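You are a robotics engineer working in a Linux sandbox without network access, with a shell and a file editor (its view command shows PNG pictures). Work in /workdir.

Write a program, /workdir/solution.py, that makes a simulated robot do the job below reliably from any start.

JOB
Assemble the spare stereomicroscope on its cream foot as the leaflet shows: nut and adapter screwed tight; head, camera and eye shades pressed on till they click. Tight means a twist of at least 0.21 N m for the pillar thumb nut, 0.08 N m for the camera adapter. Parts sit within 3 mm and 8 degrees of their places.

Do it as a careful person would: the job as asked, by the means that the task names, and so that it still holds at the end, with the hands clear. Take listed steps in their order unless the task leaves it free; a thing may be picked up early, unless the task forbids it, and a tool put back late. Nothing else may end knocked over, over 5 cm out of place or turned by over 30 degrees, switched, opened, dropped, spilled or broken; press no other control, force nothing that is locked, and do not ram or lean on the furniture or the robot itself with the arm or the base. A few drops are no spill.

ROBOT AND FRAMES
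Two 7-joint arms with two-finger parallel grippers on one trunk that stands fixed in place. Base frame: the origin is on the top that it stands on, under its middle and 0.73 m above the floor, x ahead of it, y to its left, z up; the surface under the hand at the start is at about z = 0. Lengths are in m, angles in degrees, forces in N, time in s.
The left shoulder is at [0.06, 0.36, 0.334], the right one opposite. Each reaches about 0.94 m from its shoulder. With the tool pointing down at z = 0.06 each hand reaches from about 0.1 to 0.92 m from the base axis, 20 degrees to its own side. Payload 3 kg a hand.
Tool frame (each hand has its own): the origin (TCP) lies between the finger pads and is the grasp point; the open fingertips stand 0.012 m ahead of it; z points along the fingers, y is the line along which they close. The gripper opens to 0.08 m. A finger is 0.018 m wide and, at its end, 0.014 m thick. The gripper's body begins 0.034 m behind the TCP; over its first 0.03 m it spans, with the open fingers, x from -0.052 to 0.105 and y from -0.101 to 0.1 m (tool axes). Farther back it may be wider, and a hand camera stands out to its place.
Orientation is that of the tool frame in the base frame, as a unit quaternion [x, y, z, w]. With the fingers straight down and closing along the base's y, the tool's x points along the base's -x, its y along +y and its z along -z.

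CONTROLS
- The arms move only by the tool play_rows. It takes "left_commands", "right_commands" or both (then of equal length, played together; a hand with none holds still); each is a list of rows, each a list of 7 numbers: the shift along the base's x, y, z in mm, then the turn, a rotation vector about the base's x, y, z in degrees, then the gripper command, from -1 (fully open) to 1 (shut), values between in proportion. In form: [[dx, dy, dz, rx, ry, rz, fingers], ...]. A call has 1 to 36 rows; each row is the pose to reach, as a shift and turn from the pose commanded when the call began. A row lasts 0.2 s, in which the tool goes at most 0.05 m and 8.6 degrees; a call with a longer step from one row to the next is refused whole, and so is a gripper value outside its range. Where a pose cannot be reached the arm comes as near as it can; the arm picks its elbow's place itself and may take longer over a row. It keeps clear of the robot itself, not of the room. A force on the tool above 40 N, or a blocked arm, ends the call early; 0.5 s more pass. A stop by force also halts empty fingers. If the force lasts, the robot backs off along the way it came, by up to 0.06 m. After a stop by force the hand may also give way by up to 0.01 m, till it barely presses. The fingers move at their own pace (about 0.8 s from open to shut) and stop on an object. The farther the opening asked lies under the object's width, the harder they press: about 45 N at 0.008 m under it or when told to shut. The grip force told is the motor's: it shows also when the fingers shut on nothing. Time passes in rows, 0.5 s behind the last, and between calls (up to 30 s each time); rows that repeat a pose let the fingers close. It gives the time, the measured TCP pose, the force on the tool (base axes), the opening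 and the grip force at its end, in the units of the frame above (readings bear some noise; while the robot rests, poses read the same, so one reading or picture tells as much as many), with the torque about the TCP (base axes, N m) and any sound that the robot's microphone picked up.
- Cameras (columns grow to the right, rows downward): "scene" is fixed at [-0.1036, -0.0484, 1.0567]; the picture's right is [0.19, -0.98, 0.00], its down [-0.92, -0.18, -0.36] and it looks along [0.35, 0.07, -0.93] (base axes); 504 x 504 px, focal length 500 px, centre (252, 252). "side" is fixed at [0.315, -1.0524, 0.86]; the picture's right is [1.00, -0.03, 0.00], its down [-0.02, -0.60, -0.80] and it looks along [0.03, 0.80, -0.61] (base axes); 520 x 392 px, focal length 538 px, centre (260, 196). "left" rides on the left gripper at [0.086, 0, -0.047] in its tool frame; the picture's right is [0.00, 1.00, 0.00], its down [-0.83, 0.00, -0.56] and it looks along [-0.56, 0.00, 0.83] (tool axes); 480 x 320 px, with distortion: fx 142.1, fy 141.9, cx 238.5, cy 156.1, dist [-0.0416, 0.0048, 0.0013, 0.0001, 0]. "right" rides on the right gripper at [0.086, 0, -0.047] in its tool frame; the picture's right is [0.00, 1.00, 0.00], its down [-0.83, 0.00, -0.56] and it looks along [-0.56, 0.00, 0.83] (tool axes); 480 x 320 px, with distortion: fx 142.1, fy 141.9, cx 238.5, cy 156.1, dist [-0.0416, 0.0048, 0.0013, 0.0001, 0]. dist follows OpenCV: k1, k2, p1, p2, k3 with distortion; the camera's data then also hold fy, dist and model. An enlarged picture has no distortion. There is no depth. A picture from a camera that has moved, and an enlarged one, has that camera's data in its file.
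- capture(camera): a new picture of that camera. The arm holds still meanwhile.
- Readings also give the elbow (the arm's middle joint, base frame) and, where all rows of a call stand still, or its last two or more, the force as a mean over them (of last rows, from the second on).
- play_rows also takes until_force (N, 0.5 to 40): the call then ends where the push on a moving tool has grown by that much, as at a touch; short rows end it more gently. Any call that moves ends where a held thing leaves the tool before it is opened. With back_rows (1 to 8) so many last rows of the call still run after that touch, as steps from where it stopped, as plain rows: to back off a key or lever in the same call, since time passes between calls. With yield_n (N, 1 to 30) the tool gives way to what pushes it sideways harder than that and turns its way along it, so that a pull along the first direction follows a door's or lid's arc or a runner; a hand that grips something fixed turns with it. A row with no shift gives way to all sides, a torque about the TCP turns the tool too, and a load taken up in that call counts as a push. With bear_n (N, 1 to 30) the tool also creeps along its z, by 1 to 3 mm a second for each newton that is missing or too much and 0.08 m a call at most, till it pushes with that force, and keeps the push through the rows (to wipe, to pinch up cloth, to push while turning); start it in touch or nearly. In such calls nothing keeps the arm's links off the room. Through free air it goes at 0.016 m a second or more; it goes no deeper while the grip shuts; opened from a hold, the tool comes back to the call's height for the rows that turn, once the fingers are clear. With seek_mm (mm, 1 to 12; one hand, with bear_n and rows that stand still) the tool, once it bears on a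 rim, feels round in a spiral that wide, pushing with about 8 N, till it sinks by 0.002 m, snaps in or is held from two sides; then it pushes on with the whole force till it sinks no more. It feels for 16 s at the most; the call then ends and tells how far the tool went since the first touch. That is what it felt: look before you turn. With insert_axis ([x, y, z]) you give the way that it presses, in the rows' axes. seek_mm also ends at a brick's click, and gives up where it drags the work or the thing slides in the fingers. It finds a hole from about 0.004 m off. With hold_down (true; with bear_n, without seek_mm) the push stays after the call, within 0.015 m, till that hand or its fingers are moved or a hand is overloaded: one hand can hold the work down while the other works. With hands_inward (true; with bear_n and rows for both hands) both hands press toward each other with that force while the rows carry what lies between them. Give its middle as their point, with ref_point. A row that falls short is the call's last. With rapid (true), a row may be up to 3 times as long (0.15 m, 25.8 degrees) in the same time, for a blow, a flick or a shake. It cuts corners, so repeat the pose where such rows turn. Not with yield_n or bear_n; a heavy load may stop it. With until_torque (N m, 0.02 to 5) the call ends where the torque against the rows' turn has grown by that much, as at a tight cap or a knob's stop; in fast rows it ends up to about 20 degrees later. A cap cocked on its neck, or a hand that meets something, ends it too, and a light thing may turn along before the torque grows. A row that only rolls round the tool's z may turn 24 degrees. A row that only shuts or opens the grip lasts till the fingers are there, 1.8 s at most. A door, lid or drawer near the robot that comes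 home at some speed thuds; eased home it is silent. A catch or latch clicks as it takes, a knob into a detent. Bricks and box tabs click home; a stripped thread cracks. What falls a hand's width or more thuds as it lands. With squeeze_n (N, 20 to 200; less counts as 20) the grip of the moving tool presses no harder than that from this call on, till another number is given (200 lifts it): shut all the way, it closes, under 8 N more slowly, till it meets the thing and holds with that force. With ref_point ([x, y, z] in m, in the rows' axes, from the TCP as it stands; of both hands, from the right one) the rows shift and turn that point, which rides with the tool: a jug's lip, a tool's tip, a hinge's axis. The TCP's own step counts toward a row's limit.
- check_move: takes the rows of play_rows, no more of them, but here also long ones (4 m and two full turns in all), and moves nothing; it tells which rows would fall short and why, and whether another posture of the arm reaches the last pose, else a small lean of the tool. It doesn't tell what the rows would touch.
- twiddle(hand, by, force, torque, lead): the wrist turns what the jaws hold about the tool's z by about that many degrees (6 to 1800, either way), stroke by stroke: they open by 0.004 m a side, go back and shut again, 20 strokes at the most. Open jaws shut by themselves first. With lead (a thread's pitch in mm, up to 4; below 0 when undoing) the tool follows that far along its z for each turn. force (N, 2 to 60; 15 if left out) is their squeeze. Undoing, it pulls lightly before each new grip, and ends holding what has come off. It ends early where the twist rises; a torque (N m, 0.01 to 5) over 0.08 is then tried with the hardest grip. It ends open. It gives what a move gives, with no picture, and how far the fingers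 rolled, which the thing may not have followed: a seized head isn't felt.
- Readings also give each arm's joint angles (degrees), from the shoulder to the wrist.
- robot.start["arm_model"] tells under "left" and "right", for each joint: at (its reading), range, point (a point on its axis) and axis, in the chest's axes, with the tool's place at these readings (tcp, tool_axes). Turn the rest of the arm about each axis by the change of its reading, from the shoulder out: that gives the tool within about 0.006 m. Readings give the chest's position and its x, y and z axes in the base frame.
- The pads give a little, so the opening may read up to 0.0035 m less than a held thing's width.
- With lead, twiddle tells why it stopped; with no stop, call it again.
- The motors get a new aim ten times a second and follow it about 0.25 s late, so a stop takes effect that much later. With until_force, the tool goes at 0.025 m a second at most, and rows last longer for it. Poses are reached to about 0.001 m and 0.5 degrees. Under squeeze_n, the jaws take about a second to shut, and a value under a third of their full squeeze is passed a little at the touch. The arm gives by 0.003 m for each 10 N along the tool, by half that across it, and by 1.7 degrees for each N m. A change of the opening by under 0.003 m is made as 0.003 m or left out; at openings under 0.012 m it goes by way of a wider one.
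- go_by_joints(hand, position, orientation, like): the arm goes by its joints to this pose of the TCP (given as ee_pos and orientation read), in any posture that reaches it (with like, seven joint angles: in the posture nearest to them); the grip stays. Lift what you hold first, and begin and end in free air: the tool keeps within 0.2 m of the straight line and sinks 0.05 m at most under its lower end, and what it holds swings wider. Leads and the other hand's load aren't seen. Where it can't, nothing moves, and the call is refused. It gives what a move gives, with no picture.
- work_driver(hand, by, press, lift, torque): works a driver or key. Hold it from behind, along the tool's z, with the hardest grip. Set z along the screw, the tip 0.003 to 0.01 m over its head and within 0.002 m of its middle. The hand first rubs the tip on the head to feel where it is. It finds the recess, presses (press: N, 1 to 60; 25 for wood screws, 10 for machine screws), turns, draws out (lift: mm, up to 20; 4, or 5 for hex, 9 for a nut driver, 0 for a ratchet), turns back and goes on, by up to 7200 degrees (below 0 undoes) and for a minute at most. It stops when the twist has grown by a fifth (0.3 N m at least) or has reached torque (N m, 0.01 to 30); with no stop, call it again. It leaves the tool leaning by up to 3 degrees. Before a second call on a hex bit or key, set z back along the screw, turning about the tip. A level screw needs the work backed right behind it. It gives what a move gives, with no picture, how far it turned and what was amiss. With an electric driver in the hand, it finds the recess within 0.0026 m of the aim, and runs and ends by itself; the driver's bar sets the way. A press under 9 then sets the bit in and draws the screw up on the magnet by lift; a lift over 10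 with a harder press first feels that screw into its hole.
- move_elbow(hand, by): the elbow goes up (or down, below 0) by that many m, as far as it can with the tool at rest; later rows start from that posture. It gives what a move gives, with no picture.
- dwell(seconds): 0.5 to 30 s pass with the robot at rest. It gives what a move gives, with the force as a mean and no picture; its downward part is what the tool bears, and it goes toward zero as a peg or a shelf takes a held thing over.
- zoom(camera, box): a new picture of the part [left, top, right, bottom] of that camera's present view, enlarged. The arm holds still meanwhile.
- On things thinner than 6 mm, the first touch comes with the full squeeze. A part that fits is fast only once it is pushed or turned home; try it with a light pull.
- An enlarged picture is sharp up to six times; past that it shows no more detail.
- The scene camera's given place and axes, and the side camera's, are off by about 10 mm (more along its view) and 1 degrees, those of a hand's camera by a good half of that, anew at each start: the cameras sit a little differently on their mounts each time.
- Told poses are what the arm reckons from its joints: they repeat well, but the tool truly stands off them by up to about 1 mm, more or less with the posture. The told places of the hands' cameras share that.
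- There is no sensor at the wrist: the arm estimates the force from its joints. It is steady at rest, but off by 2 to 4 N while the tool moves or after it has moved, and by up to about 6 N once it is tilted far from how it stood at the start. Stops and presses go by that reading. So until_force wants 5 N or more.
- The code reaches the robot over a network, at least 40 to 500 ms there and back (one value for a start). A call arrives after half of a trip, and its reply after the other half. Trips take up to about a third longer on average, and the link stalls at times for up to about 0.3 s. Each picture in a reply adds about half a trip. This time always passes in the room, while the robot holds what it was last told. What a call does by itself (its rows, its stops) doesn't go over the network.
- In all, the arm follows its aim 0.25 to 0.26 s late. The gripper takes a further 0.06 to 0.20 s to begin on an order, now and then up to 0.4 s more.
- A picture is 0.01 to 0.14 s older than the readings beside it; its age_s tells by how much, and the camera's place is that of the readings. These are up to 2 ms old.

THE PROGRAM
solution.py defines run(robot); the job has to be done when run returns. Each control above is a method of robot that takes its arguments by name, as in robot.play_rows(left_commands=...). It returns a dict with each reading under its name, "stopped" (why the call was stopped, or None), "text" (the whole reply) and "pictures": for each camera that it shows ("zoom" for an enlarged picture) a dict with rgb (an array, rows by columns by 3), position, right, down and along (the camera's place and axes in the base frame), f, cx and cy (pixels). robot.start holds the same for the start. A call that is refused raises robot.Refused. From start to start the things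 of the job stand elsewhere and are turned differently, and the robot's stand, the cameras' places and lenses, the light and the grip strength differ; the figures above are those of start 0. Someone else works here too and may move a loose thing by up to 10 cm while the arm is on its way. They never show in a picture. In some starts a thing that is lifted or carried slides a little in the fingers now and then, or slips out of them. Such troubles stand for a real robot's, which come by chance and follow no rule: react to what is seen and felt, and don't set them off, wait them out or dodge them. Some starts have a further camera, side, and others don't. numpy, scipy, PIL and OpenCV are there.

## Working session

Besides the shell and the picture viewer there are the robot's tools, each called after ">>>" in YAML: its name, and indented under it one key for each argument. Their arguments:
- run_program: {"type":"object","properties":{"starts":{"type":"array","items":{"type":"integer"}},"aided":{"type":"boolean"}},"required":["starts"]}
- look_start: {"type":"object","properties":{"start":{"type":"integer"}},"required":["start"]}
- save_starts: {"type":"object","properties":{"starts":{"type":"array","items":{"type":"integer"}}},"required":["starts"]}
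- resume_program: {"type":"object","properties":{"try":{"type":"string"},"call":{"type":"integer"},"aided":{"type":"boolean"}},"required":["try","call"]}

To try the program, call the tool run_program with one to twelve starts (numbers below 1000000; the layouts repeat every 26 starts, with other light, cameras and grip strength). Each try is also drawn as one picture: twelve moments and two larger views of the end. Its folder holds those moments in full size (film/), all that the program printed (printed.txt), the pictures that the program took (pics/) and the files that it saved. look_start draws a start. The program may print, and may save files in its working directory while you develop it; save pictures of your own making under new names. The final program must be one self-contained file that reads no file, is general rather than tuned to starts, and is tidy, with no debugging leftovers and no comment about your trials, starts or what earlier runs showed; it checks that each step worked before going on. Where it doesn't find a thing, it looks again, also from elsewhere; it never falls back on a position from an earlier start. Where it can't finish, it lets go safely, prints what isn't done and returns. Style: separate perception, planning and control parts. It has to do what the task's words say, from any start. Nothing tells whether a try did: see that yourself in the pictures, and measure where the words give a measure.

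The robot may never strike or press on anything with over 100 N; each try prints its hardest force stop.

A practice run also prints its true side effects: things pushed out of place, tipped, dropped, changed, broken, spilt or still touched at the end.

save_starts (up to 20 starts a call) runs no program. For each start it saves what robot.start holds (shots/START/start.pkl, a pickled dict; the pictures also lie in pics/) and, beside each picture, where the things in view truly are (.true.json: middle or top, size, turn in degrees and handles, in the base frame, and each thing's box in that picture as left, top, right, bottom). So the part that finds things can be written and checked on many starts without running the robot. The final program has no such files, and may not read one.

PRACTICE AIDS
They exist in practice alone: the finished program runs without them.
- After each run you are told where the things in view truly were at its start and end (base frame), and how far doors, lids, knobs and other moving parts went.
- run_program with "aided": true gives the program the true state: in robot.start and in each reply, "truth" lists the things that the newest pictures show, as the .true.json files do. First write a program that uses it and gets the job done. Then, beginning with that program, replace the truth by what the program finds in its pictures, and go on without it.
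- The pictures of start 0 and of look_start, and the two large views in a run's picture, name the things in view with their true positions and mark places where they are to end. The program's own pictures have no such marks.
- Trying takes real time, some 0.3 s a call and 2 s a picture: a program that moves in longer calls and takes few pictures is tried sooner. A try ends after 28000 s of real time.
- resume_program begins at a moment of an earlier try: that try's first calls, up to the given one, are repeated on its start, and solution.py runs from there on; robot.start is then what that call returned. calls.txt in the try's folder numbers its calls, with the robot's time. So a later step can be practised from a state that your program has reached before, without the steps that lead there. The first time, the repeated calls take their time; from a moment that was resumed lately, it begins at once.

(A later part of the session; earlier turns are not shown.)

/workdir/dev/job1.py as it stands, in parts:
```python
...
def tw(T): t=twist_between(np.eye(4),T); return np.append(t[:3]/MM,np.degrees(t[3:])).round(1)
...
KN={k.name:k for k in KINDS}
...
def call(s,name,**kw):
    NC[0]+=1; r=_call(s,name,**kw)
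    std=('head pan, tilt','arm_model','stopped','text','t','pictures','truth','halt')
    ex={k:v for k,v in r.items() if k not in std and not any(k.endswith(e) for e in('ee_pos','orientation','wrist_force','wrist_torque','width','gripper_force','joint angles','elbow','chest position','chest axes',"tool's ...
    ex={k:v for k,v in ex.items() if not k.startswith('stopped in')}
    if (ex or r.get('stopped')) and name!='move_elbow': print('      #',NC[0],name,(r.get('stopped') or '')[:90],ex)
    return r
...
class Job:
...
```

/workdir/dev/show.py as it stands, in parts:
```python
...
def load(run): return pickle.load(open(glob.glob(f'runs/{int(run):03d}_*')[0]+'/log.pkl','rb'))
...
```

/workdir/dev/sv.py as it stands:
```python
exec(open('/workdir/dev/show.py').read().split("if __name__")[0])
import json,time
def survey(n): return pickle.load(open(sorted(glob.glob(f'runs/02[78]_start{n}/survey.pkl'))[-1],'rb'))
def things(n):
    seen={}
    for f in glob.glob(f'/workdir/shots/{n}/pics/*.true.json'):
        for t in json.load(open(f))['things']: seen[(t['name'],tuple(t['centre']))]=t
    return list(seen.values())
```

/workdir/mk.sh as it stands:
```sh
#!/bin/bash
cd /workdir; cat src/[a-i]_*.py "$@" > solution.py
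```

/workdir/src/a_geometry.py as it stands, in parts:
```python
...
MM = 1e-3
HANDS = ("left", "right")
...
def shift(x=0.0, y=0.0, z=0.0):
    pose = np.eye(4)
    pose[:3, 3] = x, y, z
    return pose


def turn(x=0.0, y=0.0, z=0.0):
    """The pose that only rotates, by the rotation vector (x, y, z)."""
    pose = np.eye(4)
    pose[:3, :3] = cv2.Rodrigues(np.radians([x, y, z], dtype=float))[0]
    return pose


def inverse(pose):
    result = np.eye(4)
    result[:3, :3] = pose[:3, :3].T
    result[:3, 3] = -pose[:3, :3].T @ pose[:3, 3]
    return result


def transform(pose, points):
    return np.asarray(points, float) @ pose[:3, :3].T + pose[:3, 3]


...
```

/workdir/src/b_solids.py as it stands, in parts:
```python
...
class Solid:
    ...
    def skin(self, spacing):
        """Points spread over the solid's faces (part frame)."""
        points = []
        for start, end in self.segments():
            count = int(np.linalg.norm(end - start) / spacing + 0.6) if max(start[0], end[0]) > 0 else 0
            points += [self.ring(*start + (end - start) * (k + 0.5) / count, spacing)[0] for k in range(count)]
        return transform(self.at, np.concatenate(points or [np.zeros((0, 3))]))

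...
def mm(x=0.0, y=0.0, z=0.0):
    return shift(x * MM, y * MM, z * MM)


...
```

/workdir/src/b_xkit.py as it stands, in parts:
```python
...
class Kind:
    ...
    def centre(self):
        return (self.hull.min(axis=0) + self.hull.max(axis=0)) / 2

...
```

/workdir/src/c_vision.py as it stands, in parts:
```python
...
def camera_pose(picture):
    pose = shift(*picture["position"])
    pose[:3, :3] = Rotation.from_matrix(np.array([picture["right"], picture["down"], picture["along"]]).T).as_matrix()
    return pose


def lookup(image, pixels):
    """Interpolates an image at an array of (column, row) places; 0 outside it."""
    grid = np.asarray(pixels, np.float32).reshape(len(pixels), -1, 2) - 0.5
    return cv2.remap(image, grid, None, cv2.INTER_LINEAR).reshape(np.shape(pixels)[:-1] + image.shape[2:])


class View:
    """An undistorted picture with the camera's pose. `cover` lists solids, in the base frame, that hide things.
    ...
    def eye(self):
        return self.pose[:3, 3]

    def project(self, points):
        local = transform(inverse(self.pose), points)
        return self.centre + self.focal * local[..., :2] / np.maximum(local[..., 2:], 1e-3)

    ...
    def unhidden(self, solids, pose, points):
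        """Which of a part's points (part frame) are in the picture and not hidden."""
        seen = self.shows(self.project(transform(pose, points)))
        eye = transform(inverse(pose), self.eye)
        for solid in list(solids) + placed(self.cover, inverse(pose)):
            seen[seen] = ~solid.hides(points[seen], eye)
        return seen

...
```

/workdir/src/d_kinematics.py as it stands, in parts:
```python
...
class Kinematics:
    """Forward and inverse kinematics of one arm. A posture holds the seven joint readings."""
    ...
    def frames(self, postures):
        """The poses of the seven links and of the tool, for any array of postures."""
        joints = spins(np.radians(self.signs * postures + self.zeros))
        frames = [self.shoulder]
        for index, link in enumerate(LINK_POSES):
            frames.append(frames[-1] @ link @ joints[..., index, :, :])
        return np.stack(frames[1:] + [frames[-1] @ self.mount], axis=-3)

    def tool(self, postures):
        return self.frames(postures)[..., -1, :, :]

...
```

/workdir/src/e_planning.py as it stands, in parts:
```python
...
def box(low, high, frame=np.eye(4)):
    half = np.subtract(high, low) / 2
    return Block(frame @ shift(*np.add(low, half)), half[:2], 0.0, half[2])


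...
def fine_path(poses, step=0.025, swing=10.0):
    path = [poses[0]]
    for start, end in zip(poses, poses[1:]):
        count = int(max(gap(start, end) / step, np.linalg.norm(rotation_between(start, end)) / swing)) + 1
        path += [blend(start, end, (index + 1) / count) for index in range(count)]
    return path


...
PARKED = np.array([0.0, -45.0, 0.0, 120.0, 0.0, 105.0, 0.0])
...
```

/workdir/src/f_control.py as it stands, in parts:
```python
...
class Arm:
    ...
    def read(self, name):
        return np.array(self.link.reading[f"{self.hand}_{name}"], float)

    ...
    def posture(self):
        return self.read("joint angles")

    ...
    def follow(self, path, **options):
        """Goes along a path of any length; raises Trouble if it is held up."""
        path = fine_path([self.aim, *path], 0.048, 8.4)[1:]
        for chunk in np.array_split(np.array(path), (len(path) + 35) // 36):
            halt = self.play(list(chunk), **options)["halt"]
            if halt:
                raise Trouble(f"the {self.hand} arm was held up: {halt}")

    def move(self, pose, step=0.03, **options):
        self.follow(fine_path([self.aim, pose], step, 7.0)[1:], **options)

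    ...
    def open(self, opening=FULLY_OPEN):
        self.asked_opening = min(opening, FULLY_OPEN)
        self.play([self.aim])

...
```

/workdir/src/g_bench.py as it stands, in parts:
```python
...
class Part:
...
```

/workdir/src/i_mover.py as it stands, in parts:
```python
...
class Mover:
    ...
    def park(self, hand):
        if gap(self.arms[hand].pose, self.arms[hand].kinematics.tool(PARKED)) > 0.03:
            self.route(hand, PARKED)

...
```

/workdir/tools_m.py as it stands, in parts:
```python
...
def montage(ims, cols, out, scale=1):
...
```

```bash
cd /workdir && export OMP_NUM_THREADS=1 OPENBLAS_NUM_THREADS=1; cat > dev/t_null.py <<'E'
exec(open('/workdir/dev/sv.py').read())
st=pickle.load(open('shots/0/start.pkl','rb')); K={h:Kinematics(h,st) for h in HANDS}
M=[m for n in range(13) for m in survey(n)['moves'] if len(m[2])>3]
def predict(m,W=np.ones(7),g=0,home=np.zeros(7),sub=1):
    h,a,path,q,q1=m[:5]; k=K[h]; q=q.copy()
    for T in fine_path([a,*path],.05/sub,9/sub)[1:]:
        for it in range(2):
            fr=k.frames(q); now=fr[-1]; ax=fr[:7,:3,2]; pts=fr[:7,:3,3]
            miss=np.append(T[:3,3]-now[:3,3],np.cross(now[:3,:3],T[:3,:3],axis=0).sum(1)/2)
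            J=(np.concatenate([np.cross(ax,now[:3,3]-pts),ax],axis=1)*k.signs[:,None]).T
            Ji=(J*W).T@np.linalg.inv((J*W)@J.T+1e-4*np.eye(6))
            q=q+np.degrees(Ji@miss)
            if it==0: q=q+(np.eye(7)-Ji@J)@(g*(home-q))
    return q
if __name__=='__main__':
    E=np.array([predict(m)-m[4] for m in M]); print(len(M),np.abs(E).mean(0),np.abs(E).max(0))
    for m,e in list(zip(M,E))[:24]: print(m[0][0],len(m[2]),m[3].round(),m[4].round(),e.round())
E
python3 dev/t_null.py
```

```text
272 [0.44 0.14 0.43 0.12 0.23 0.16 0.23] [2.6  1.14 2.7  0.36 1.98 0.76 1.24]
l 5 [ 12.   6.   6. 124.  -1.  50.  18.] [ 13.  -8.   6. 119.   1.  69.  18.] [ 0.  0. -0. -0.  0.  0.  0.]
r 5 [  8.   1.   5. 128.  -0.  51.  13.] [  8. -13.   5. 123.   1.  70.  13.] [ 0.  0. -0. -0.  0.  0. -0.]
r 14 [  8. -13.   5. 123.   1.  70.  13.] [  5. -45.  -2. 120.  -2. 105.   2.] [ 0.  0. -0. -0.  0. -0.  0.]
l 12 [ 13.  -8.   6. 119.   1.  69.  18.] [  2. -28.  -8. 122.  -5.  98.  -5.] [ 0.  0. -0. -0. -0.  0.  0.]
l 16 [  2. -28.  -8. 122.  -5.  98.  -5.] [ 14. -30.  15. 124.  14. 100.  27.] [ 0.  0. -0. -0. -0.  0.  0.]
l 11 [ 14. -30.  15. 124.  14. 100.  27.] [  7. -45.  -4. 120.  -3. 105.   4.] [ 0.  0. -0. -0. -0.  0.  0.]
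r 14 [  5. -45.  -2. 120.  -2. 105.   2.] [ 12. -29.  19. 122.  16. 100.  28.] [-0. -0. -0. -0.  0. -0. -0.]
r 11 [ 12. -29.  19. 122.  16. 100.  28.] [  1. -24.  -1. 119.  -0.  98.   0.] [-0. -0.  0. -0. -0. -0.  0.]
r 24 [  1. -24.  -1. 119.  -0.  98.   0.] [ 23.  -6.  36. 129.   4.  55.  57.] [-0. -0.  0.  0.  0. -0. -0.]
r 21 [ 23.  -6.  36. 129.   4.  55.  57.] [ 24.   1.  32. 126.   2.  52. -48.] [-0.  0.  0. -0. -0.  0.  0.]
r 20 [ 24.   1.  32. 126.   2.  52. -48.] [  19.    9.   35.  122.   -7.   50. -142.] [-0. -0.  0.  0.  0. -0. -0.]
r 7 [  19.    9.   35.  122.   -7.   50. -142.] [  16.   16.   30.  119.    7.   54. -119.] [ 0.  0. -0. -0.  0. -0. -0.]
r 4 [  16.   16.   30.  119.    7.   54. -119.] [ 24.   6.  28. 127.  -4.  48. -85.] [ 0.  0. -0. -0.  0.  0. -1.]
r 13 [ 24.   6.  28. 127.  -4.  48. -85.] [ 20. -13.  23. 150.  14.  39. -57.] [-0.  0.  0. -0.  0.  0. -0.]
r 25 [ 20. -13.  23. 150.  14.  39. -57.] [-10. -45.   5. 120.   4. 105.  -5.] [-0.  0. -0. -0.  0.  0. -0.]
l 20 [  7. -45.  -4. 120.  -3. 105.   4.] [ 25. -31.  20. 153.  12.  57.  16.] [-1. -0.  1.  0.  1.  0. -0.]
l 12 [ 25. -31.  20. 153.  12.  57.  16.] [ 33. -18.  -3. 164.   7.  32. -65.] [-0. -0.  0.  0. -0. -0. -0.]
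l 7 [ 33. -18.  -3. 164.   7.  32. -65.] [ 39. -15.  -0. 150.   0.  45. -82.] [ 0. -0. -0.  0. -0. -0.  0.]
l 8 [ 39. -15.  -0. 150.   0.  45. -82.] [  40.   -1.   -8.  139.   15.   52. -138.] [ 1. -0. -1.  0.  0.  0. -0.]
l 8 [  40.   -1.   -8.  139.   15.   52. -138.] [  44.   -7.   -2.  152.   -1.   35. -157.] [ 1. -0. -1.  0.  0.  0. -0.]
l 19 [  44.   -7.   -2.  152.   -1.   35. -157.] [ 37.  -6.  13. 150.  -2.  37. -18.] [ 1. -0. -1.  0.  0. -0. -0.]
l 18 [ 37.  -6.  13. 150.  -2.  37. -18.] [ 32.  -5.  25. 148.  -5.  38. 110.] [ 1. -0. -1.  0. -0. -0.  0.]
l 5 [ 29.  14.   4. 100.  -1.  66.  33.] [30.  7.  5. 90. -1. 84. 35.] [ 0.  0. -0. -0.  0.  0.  0.]
r 5 [ -8. -13.   0. 137.   0.  55.  -8.] [ -8. -25.  -0. 128.  -0.  77.  -8.] [-0.  0.  0. -0.  0.  0. -0.]
```

```bash
cd /workdir && cat > dev/exp.py <<'E'
def run(robot):
    j=Job(robot); j.bench.room+=[box((.15,-1,0),(1,1,.3)),box((-1,.6,0),(1,1,2)),box((.7,-1,0),(1,1,2))]
    for a in j.arms.values(): a.move(shift(-.04,0,.14)@a.aim)
    for h in HANDS: j.mover.park(h)
    for h,a in j.arms.items():
        P=a.kinematics.tool(PARKED)
        for mode in ('joints','elbow'):
            sg=-1 if h=='left' else 1
            for k in range(2):
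                a.follow([P@turn(z=sg*90),shift(.15,0,-.15)@P@turn(z=sg*90),shift(.15,0,-.15)@P,P])
            print(h,mode,'drifted',a.posture.round(),a.read('elbow'),j.link.reading['t'])
            if mode=='joints': r=j.link.call('go_by_joints',hand=h,position=list(P[:3,3]),orientation=list(Rotation.from_matrix(P[:3,:3]).as_quat()),like=list(PARKED))
            else: r=j.link.call('move_elbow',hand=h,by=.2)
            print('   ->',a.posture.round(),a.read('elbow'),tw(inverse(P)@a.pose),r['t'],r['text'][:160].replace('\n','|')); a.aim=a.pose
E
./mk.sh dev/job1.py dev/exp.py
```

```text
(no output)
```

>>> run_program:
  starts: [0]
  aided: true

```text
start 0: the program ran to its end; ended at 72 s after 16 calls; force stops 0; side effects: none; picture: runs/029_start0/film.png
truly, at the start (base frame, m): microscope foot middle [0.371, 0.078, 0.076], turned -73.0 degrees; stage disc middle [0.323, 0.276, 0.005], turned 160.0 degrees; stage clip middle [0.454, 0.213, 0.009], turned 159.0 degrees; stage clip middle [0.402, 0.358, 0.009], turned -118.0 degrees; stop collar middle [0.403, 0.27, 0.012], turned -174.0 degrees; focus arm middle [0.448, 0.479, 0.024], turned -96.0 degrees; blue focus wheel middle [0.335, 0.396, 0.01], turned 88.0 degrees; blue focus wheel middle [0.258, 0.377, 0.01], turned 79.0 degrees; yellow-banded light ring middle [0.198, -0.097, 0.018], turned 168.0 degrees; zoom objective middle [0.211, -0.288, 0.044], turned 174.0 degrees; ribbed zoom ring middle [0.323, -0.235, 0.01], turned -22.0 degrees; eyepiece middle [0.196, 0.0, 0.025], turned 167.0 degrees; eyepiece middle [0.431, -0.185, 0.025], turned -43.0 degrees; pillar thumb nut middle [0.227, 0.194, 0.01], turned 163.0 degrees; binocular head middle [0.295, -0.129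, 0.035], turned -80.0 degrees; camera adapter middle [0.12, -0.105, 0.015], turned 119.0 degrees
truly, at the end (base frame, m): microscope foot middle [0.371, 0.078, 0.076], turned -73.0 degrees; stage disc middle [0.323, 0.276, 0.005], turned 160.0 degrees; stage clip middle [0.454, 0.213, 0.009], turned 159.0 degrees; stage clip middle [0.402, 0.358, 0.009], turned -118.0 degrees; stop collar middle [0.403, 0.27, 0.012], turned -174.0 degrees; focus arm middle [0.448, 0.479, 0.024], turned -96.0 degrees; blue focus wheel middle [0.335, 0.396, 0.01], turned 88.0 degrees; blue focus wheel middle [0.258, 0.377, 0.01], turned 79.0 degrees; yellow-banded light ring middle [0.198, -0.097, 0.018], turned 168.0 degrees; zoom objective middle [0.211, -0.288, 0.044], turned 174.0 degrees; ribbed zoom ring middle [0.323, -0.235, 0.01], turned -22.0 degrees; eyepiece middle [0.196, 0.0, 0.025], turned 167.0 degrees; eyepiece middle [0.431, -0.185, 0.025], turned -43.0 degrees; pillar thumb nut middle [0.227, 0.194, 0.01], turned 163.0 degrees; binocular head middle [0.295, -0.129, 0.035], turned -80.0 degrees; camera adapter middle [0.12, -0.105, 0.015], turned 119.0 degrees
left joints drifted [-21. -47.  10. 120.   8. 106. -12.] [-0.1   0.28  0.61] 24.4
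   -> [ -0. -45.   0. 120.   0. 105.  -0.] [-0.1   0.36  0.62] [ 0.1  0.5  0.1 -0.   0.1  0.1] 25.8 t: 25.8|left_ee_pos: [0.3324, 0.3603, 0.5877]|left_orientation: [0.001, 1.0, 0.0, -0.001]|left_wrist_force: [0.1, 0.0, 0.5]|left_wrist_torque: [-0.08, -0.02, 0.
left elbow drifted [-28. -48.  14. 120.  11. 106. -15.] [-0.09  0.26  0.61] 39.9
   -> [-18. -46.   9. 120.   7. 106.  -9.] [-0.1   0.29  0.61] [-0.1 -0.9  0.1  0.1 -0.1 -0.2] 41.0 t: 41.0|left_ee_pos: [0.3326, 0.3589, 0.5877]|left_orientation: [-0.002, 1.0, -0.001, 0.001]|left_wrist_force: [0.6, 0.5, 0.7]|left_wrist_torque: [-0.06, 0.04, 
right joints drifted [-23. -47.  12. 120.   9. 106. -13.] [-0.09 -0.28  0.61] 55.2
   -> [ -0. -45.   0. 120.   0. 105.   0.] [-0.1  -0.36  0.62] [0.2 0.2 0.2 0.1 0.1 0.1] 56.8 t: 56.8|left_ee_pos: [0.3325, 0.3589, 0.5877]|left_orientation: [-0.002, 1.0, -0.001, 0.001]|left_wrist_force: [-0.3, -0.6, -0.5]|left_wrist_torque: [0.07, -0.0
right elbow drifted [-28. -48.  14. 120.  11. 106. -16.] [-0.09 -0.26  0.61] 71.2
   -> [-18. -46.   9. 120.   7. 105. -10.] [-0.1  -0.3   0.61] [-0.5 -0.1  0.2 -0.1 -0.2 -0.1] 72.4 t: 72.4|left_ee_pos: [0.3325, 0.359, 0.5877]|left_orientation: [-0.002, 1.0, -0.001, 0.001]|left_wrist_force: [-0.1, -1.1, -0.8]|left_wrist_torque: [0.04, -0.07
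```

```bash
cd /workdir && python3 - <<'E'
exec(open('/workdir/dev/sv.py').read())
montage([survey(n)['scans'][3]['pic']['rgb'] for n in (0,2,3,4,6,7,8,9,10,12)],5,'m.png',.5)
E
```

```text
(no output)
```

View /workdir/m.png

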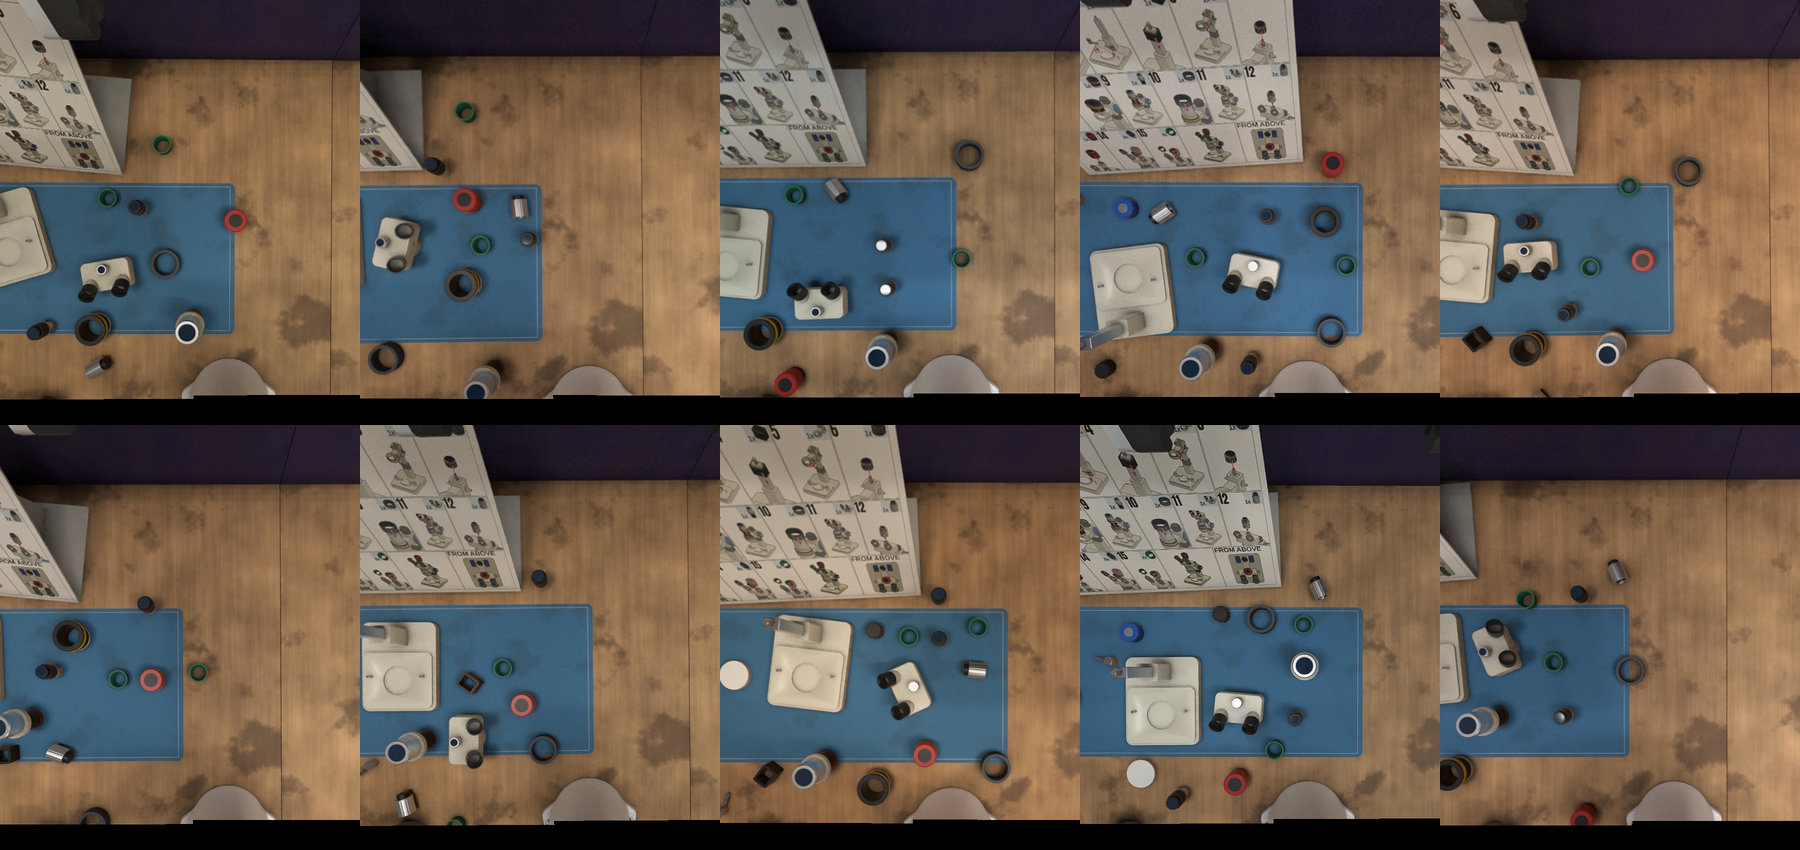

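```bash
cd /workdir && export OMP_NUM_THREADS=1 OPENBLAS_NUM_THREADS=1; cat >> dev/sv.py <<'E'
def views_of(n,cal=True):
    S=survey(n); out=[]
    for s in S['scans']:
        fix=s['told']@S['cor'][s['hand']]@inverse(s['told']) if cal else np.eye(4)
        v=View(s['pic'],fix@camera_pose(s['pic'])); v.raw=s['pic']['rgb']; v.hand=s['hand']; out.append(v)
    return out
OFF={'stage clip':mm(-13.5),'focus arm':mm(y=47.4),'binocular head':mm(y=7.2),'camera adapter':mm(z=14.2)@turn(y=-90)@mm(z=-20.5)}
ALIAS={'blue focus wheel':'focus wheel','yellow-banded light ring':'light ring','ribbed zoom ring':'zoom ring'}
def true_parts(n):
    return [Part(KN[ALIAS.get(t['name'],t['name'])],shift(*t['centre'][:2])@turn(z=t['yaw'])@OFF.get(t['name'],np.eye(4))) for t in things(n) if ALIAS.get(t['name'],t['name']) in KN]
E
python3 - <<'E'
exec(open('/workdir/dev/sv.py').read())
D={}
for n in range(13):
    P=true_parts(n); line=[]
    for v in views_of(n):
        c=v.rgb[v.known]; L=np.log(c+8); ch=L[:,0]-L[:,2]; wood=np.median(c[ch>.5],axis=0); mat=np.median(c[(ch<-.5)&(L[:,1]-L[:,0]>.3)],axis=0); line.append(wood.round())
        def feat(c): l=np.log(c+8)-np.log(wood+8); return np.stack([l[...,0]-l[...,1],l[...,2]-l[...,1],l.mean(-1)],-1)
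        D.setdefault('wood',[]).append(feat(c[ch>.4][::300])); D.setdefault('mat',[]).append(feat(c[(ch<-.5)&(L[:,1]-L[:,0]>.3)][::300]))
        for p in P:
            if np.linalg.norm(p.centre[:2]-v.eye[:2])>.3: continue
            for s in p.kind.solids:
                pts=s.skin(2.5*MM); pts=pts[v.unhidden(p.kind.solids,p.pose,pts)]
                if len(pts): D.setdefault(s.paint,[]).append(feat(lookup(v.rgb,v.project(transform(p.pose,pts))[:,None])[:,0])[::max(1,len(pts)//100)])
        r,g,b=v.rgb.transpose(2,0,1); gm=(g>1.5*r)&(g>1.15*b)&(g>30); rm=(r>2.2*g)&(r>2.2*b)&(r>70)
        D.setdefault('green',[]).append(feat(v.rgb[gm][::10])); D.setdefault('red2',[]).append(feat(v.rgb[rm][::10]))
    print(n,len(P),np.array(line).ravel())
for k,v in D.items():
    v=np.concatenate(v); print(k.ljust(7),len(v),*[np.percentile(v[:,i],(5,25,50,75,95)) for i in range(3)])
E
```

```text
0 16 [106.  79.  55. 108.  80.  56. 131.  99.  67. 138. 105.  71.]
1 16 [110.  82.  58.  99.  73.  51. 126.  92.  64. 138. 101.  71.]
2 16 [ 95.  70.  49. 126.  93.  65. 131.  98.  68. 139. 105.  73.]
3 16 [107.  83.  59. 111.  86.  61. 127. 100.  72. 130. 102.  74.]
4 16 [102.  79.  57.  95.  74.  53. 123.  94.  68. 132. 101.  73.]
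5 16 [106.  81.  57. 101.  77.  54. 121.  91.  64. 130.  99.  69.]
6 16 [105.  83.  60.  96.  75.  54. 136.  99.  68. 153. 112.  77.]
7 16 [112.  87.  63. 132. 103.  75. 134. 100.  70. 140. 105.  74.]
8 16 [ 96.  74.  51. 101.  78.  55. 127.  96.  66. 139. 105.  73.]
9 16 [122.  89.  63. 103.  75.  53. 129.  94.  63. 138. 100.  67.]
10 16 [111.  83.  59.  94.  71.  50. 117.  91.  65. 127.  99.  71.]
11 16 [108.  79.  54.  91.  67.  45. 135. 102.  72. 140. 107.  75.]
12 16 [ 90.  68.  49. 123.  94.  68. 126.  95.  68. 139. 105.  75.]
wood    45124 [-0.03 -0.01 -0.    0.    0.02] [-0.02 -0.01  0.    0.01  0.05] [-0.46 -0.14 -0.    0.11  0.31]
mat     21294 [-0.7  -0.69 -0.68 -0.67 -0.63] [0.52 0.54 0.54 0.55 0.56] [-0.33 -0.18 -0.1   0.02  0.24]
white   3463 [-0.41 -0.24 -0.23 -0.22 -0.05] [0.08 0.27 0.28 0.29 0.43] [-0.61 -0.25  0.58  0.81  1.06]
metal   36210 [-0.44 -0.25 -0.23 -0.2  -0.06] [0.1  0.23 0.29 0.33 0.49] [-0.61 -0.15  0.14  0.44  0.95]
black   40335 [-0.51 -0.29 -0.22 -0.13 -0.01] [0.03 0.2  0.29 0.36 0.52] [-1.29 -0.94 -0.7  -0.46 -0.1 ]
cream   25732 [-0.32 -0.22 -0.21 -0.19 -0.1 ] [0.14 0.19 0.22 0.23 0.34] [-0.33  0.06  0.32  0.54  0.85]
blue    5469 [-0.72 -0.59 -0.47 -0.27 -0.12] [0.3  0.53 0.73 0.83 0.91] [-0.71 -0.39 -0.17  0.1   0.81]
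green   3971 [-1.06 -0.97 -0.88 -0.79 -0.66] [-0.09 -0.04  0.    0.08  0.17] [-1.22 -0.99 -0.72 -0.43 -0.2 ]
red2    3573 [0.46 0.54 0.63 0.74 0.86] [-0.02  0.16  0.25  0.27  0.29] [-0.89 -0.63 -0.46 -0.3  -0.04]
yellow  2993 [-0.53 -0.31 -0.08  0.    0.06] [-0.49 -0.18  0.08  0.36  0.48] [-0.78 -0.55 -0.42 -0.31 -0.08]
glass   11784 [-0.58 -0.51 -0.45 -0.33 -0.24] [0.3  0.42 0.54 0.58 0.61] [-0.91 -0.79 -0.64 -0.33  0.85]
red     661 [-0.34 -0.09  0.03  0.12  0.32] [-0.03  0.02  0.18  0.3   0.44] [-1.29 -1.05 -0.82 -0.6  -0.33]
```

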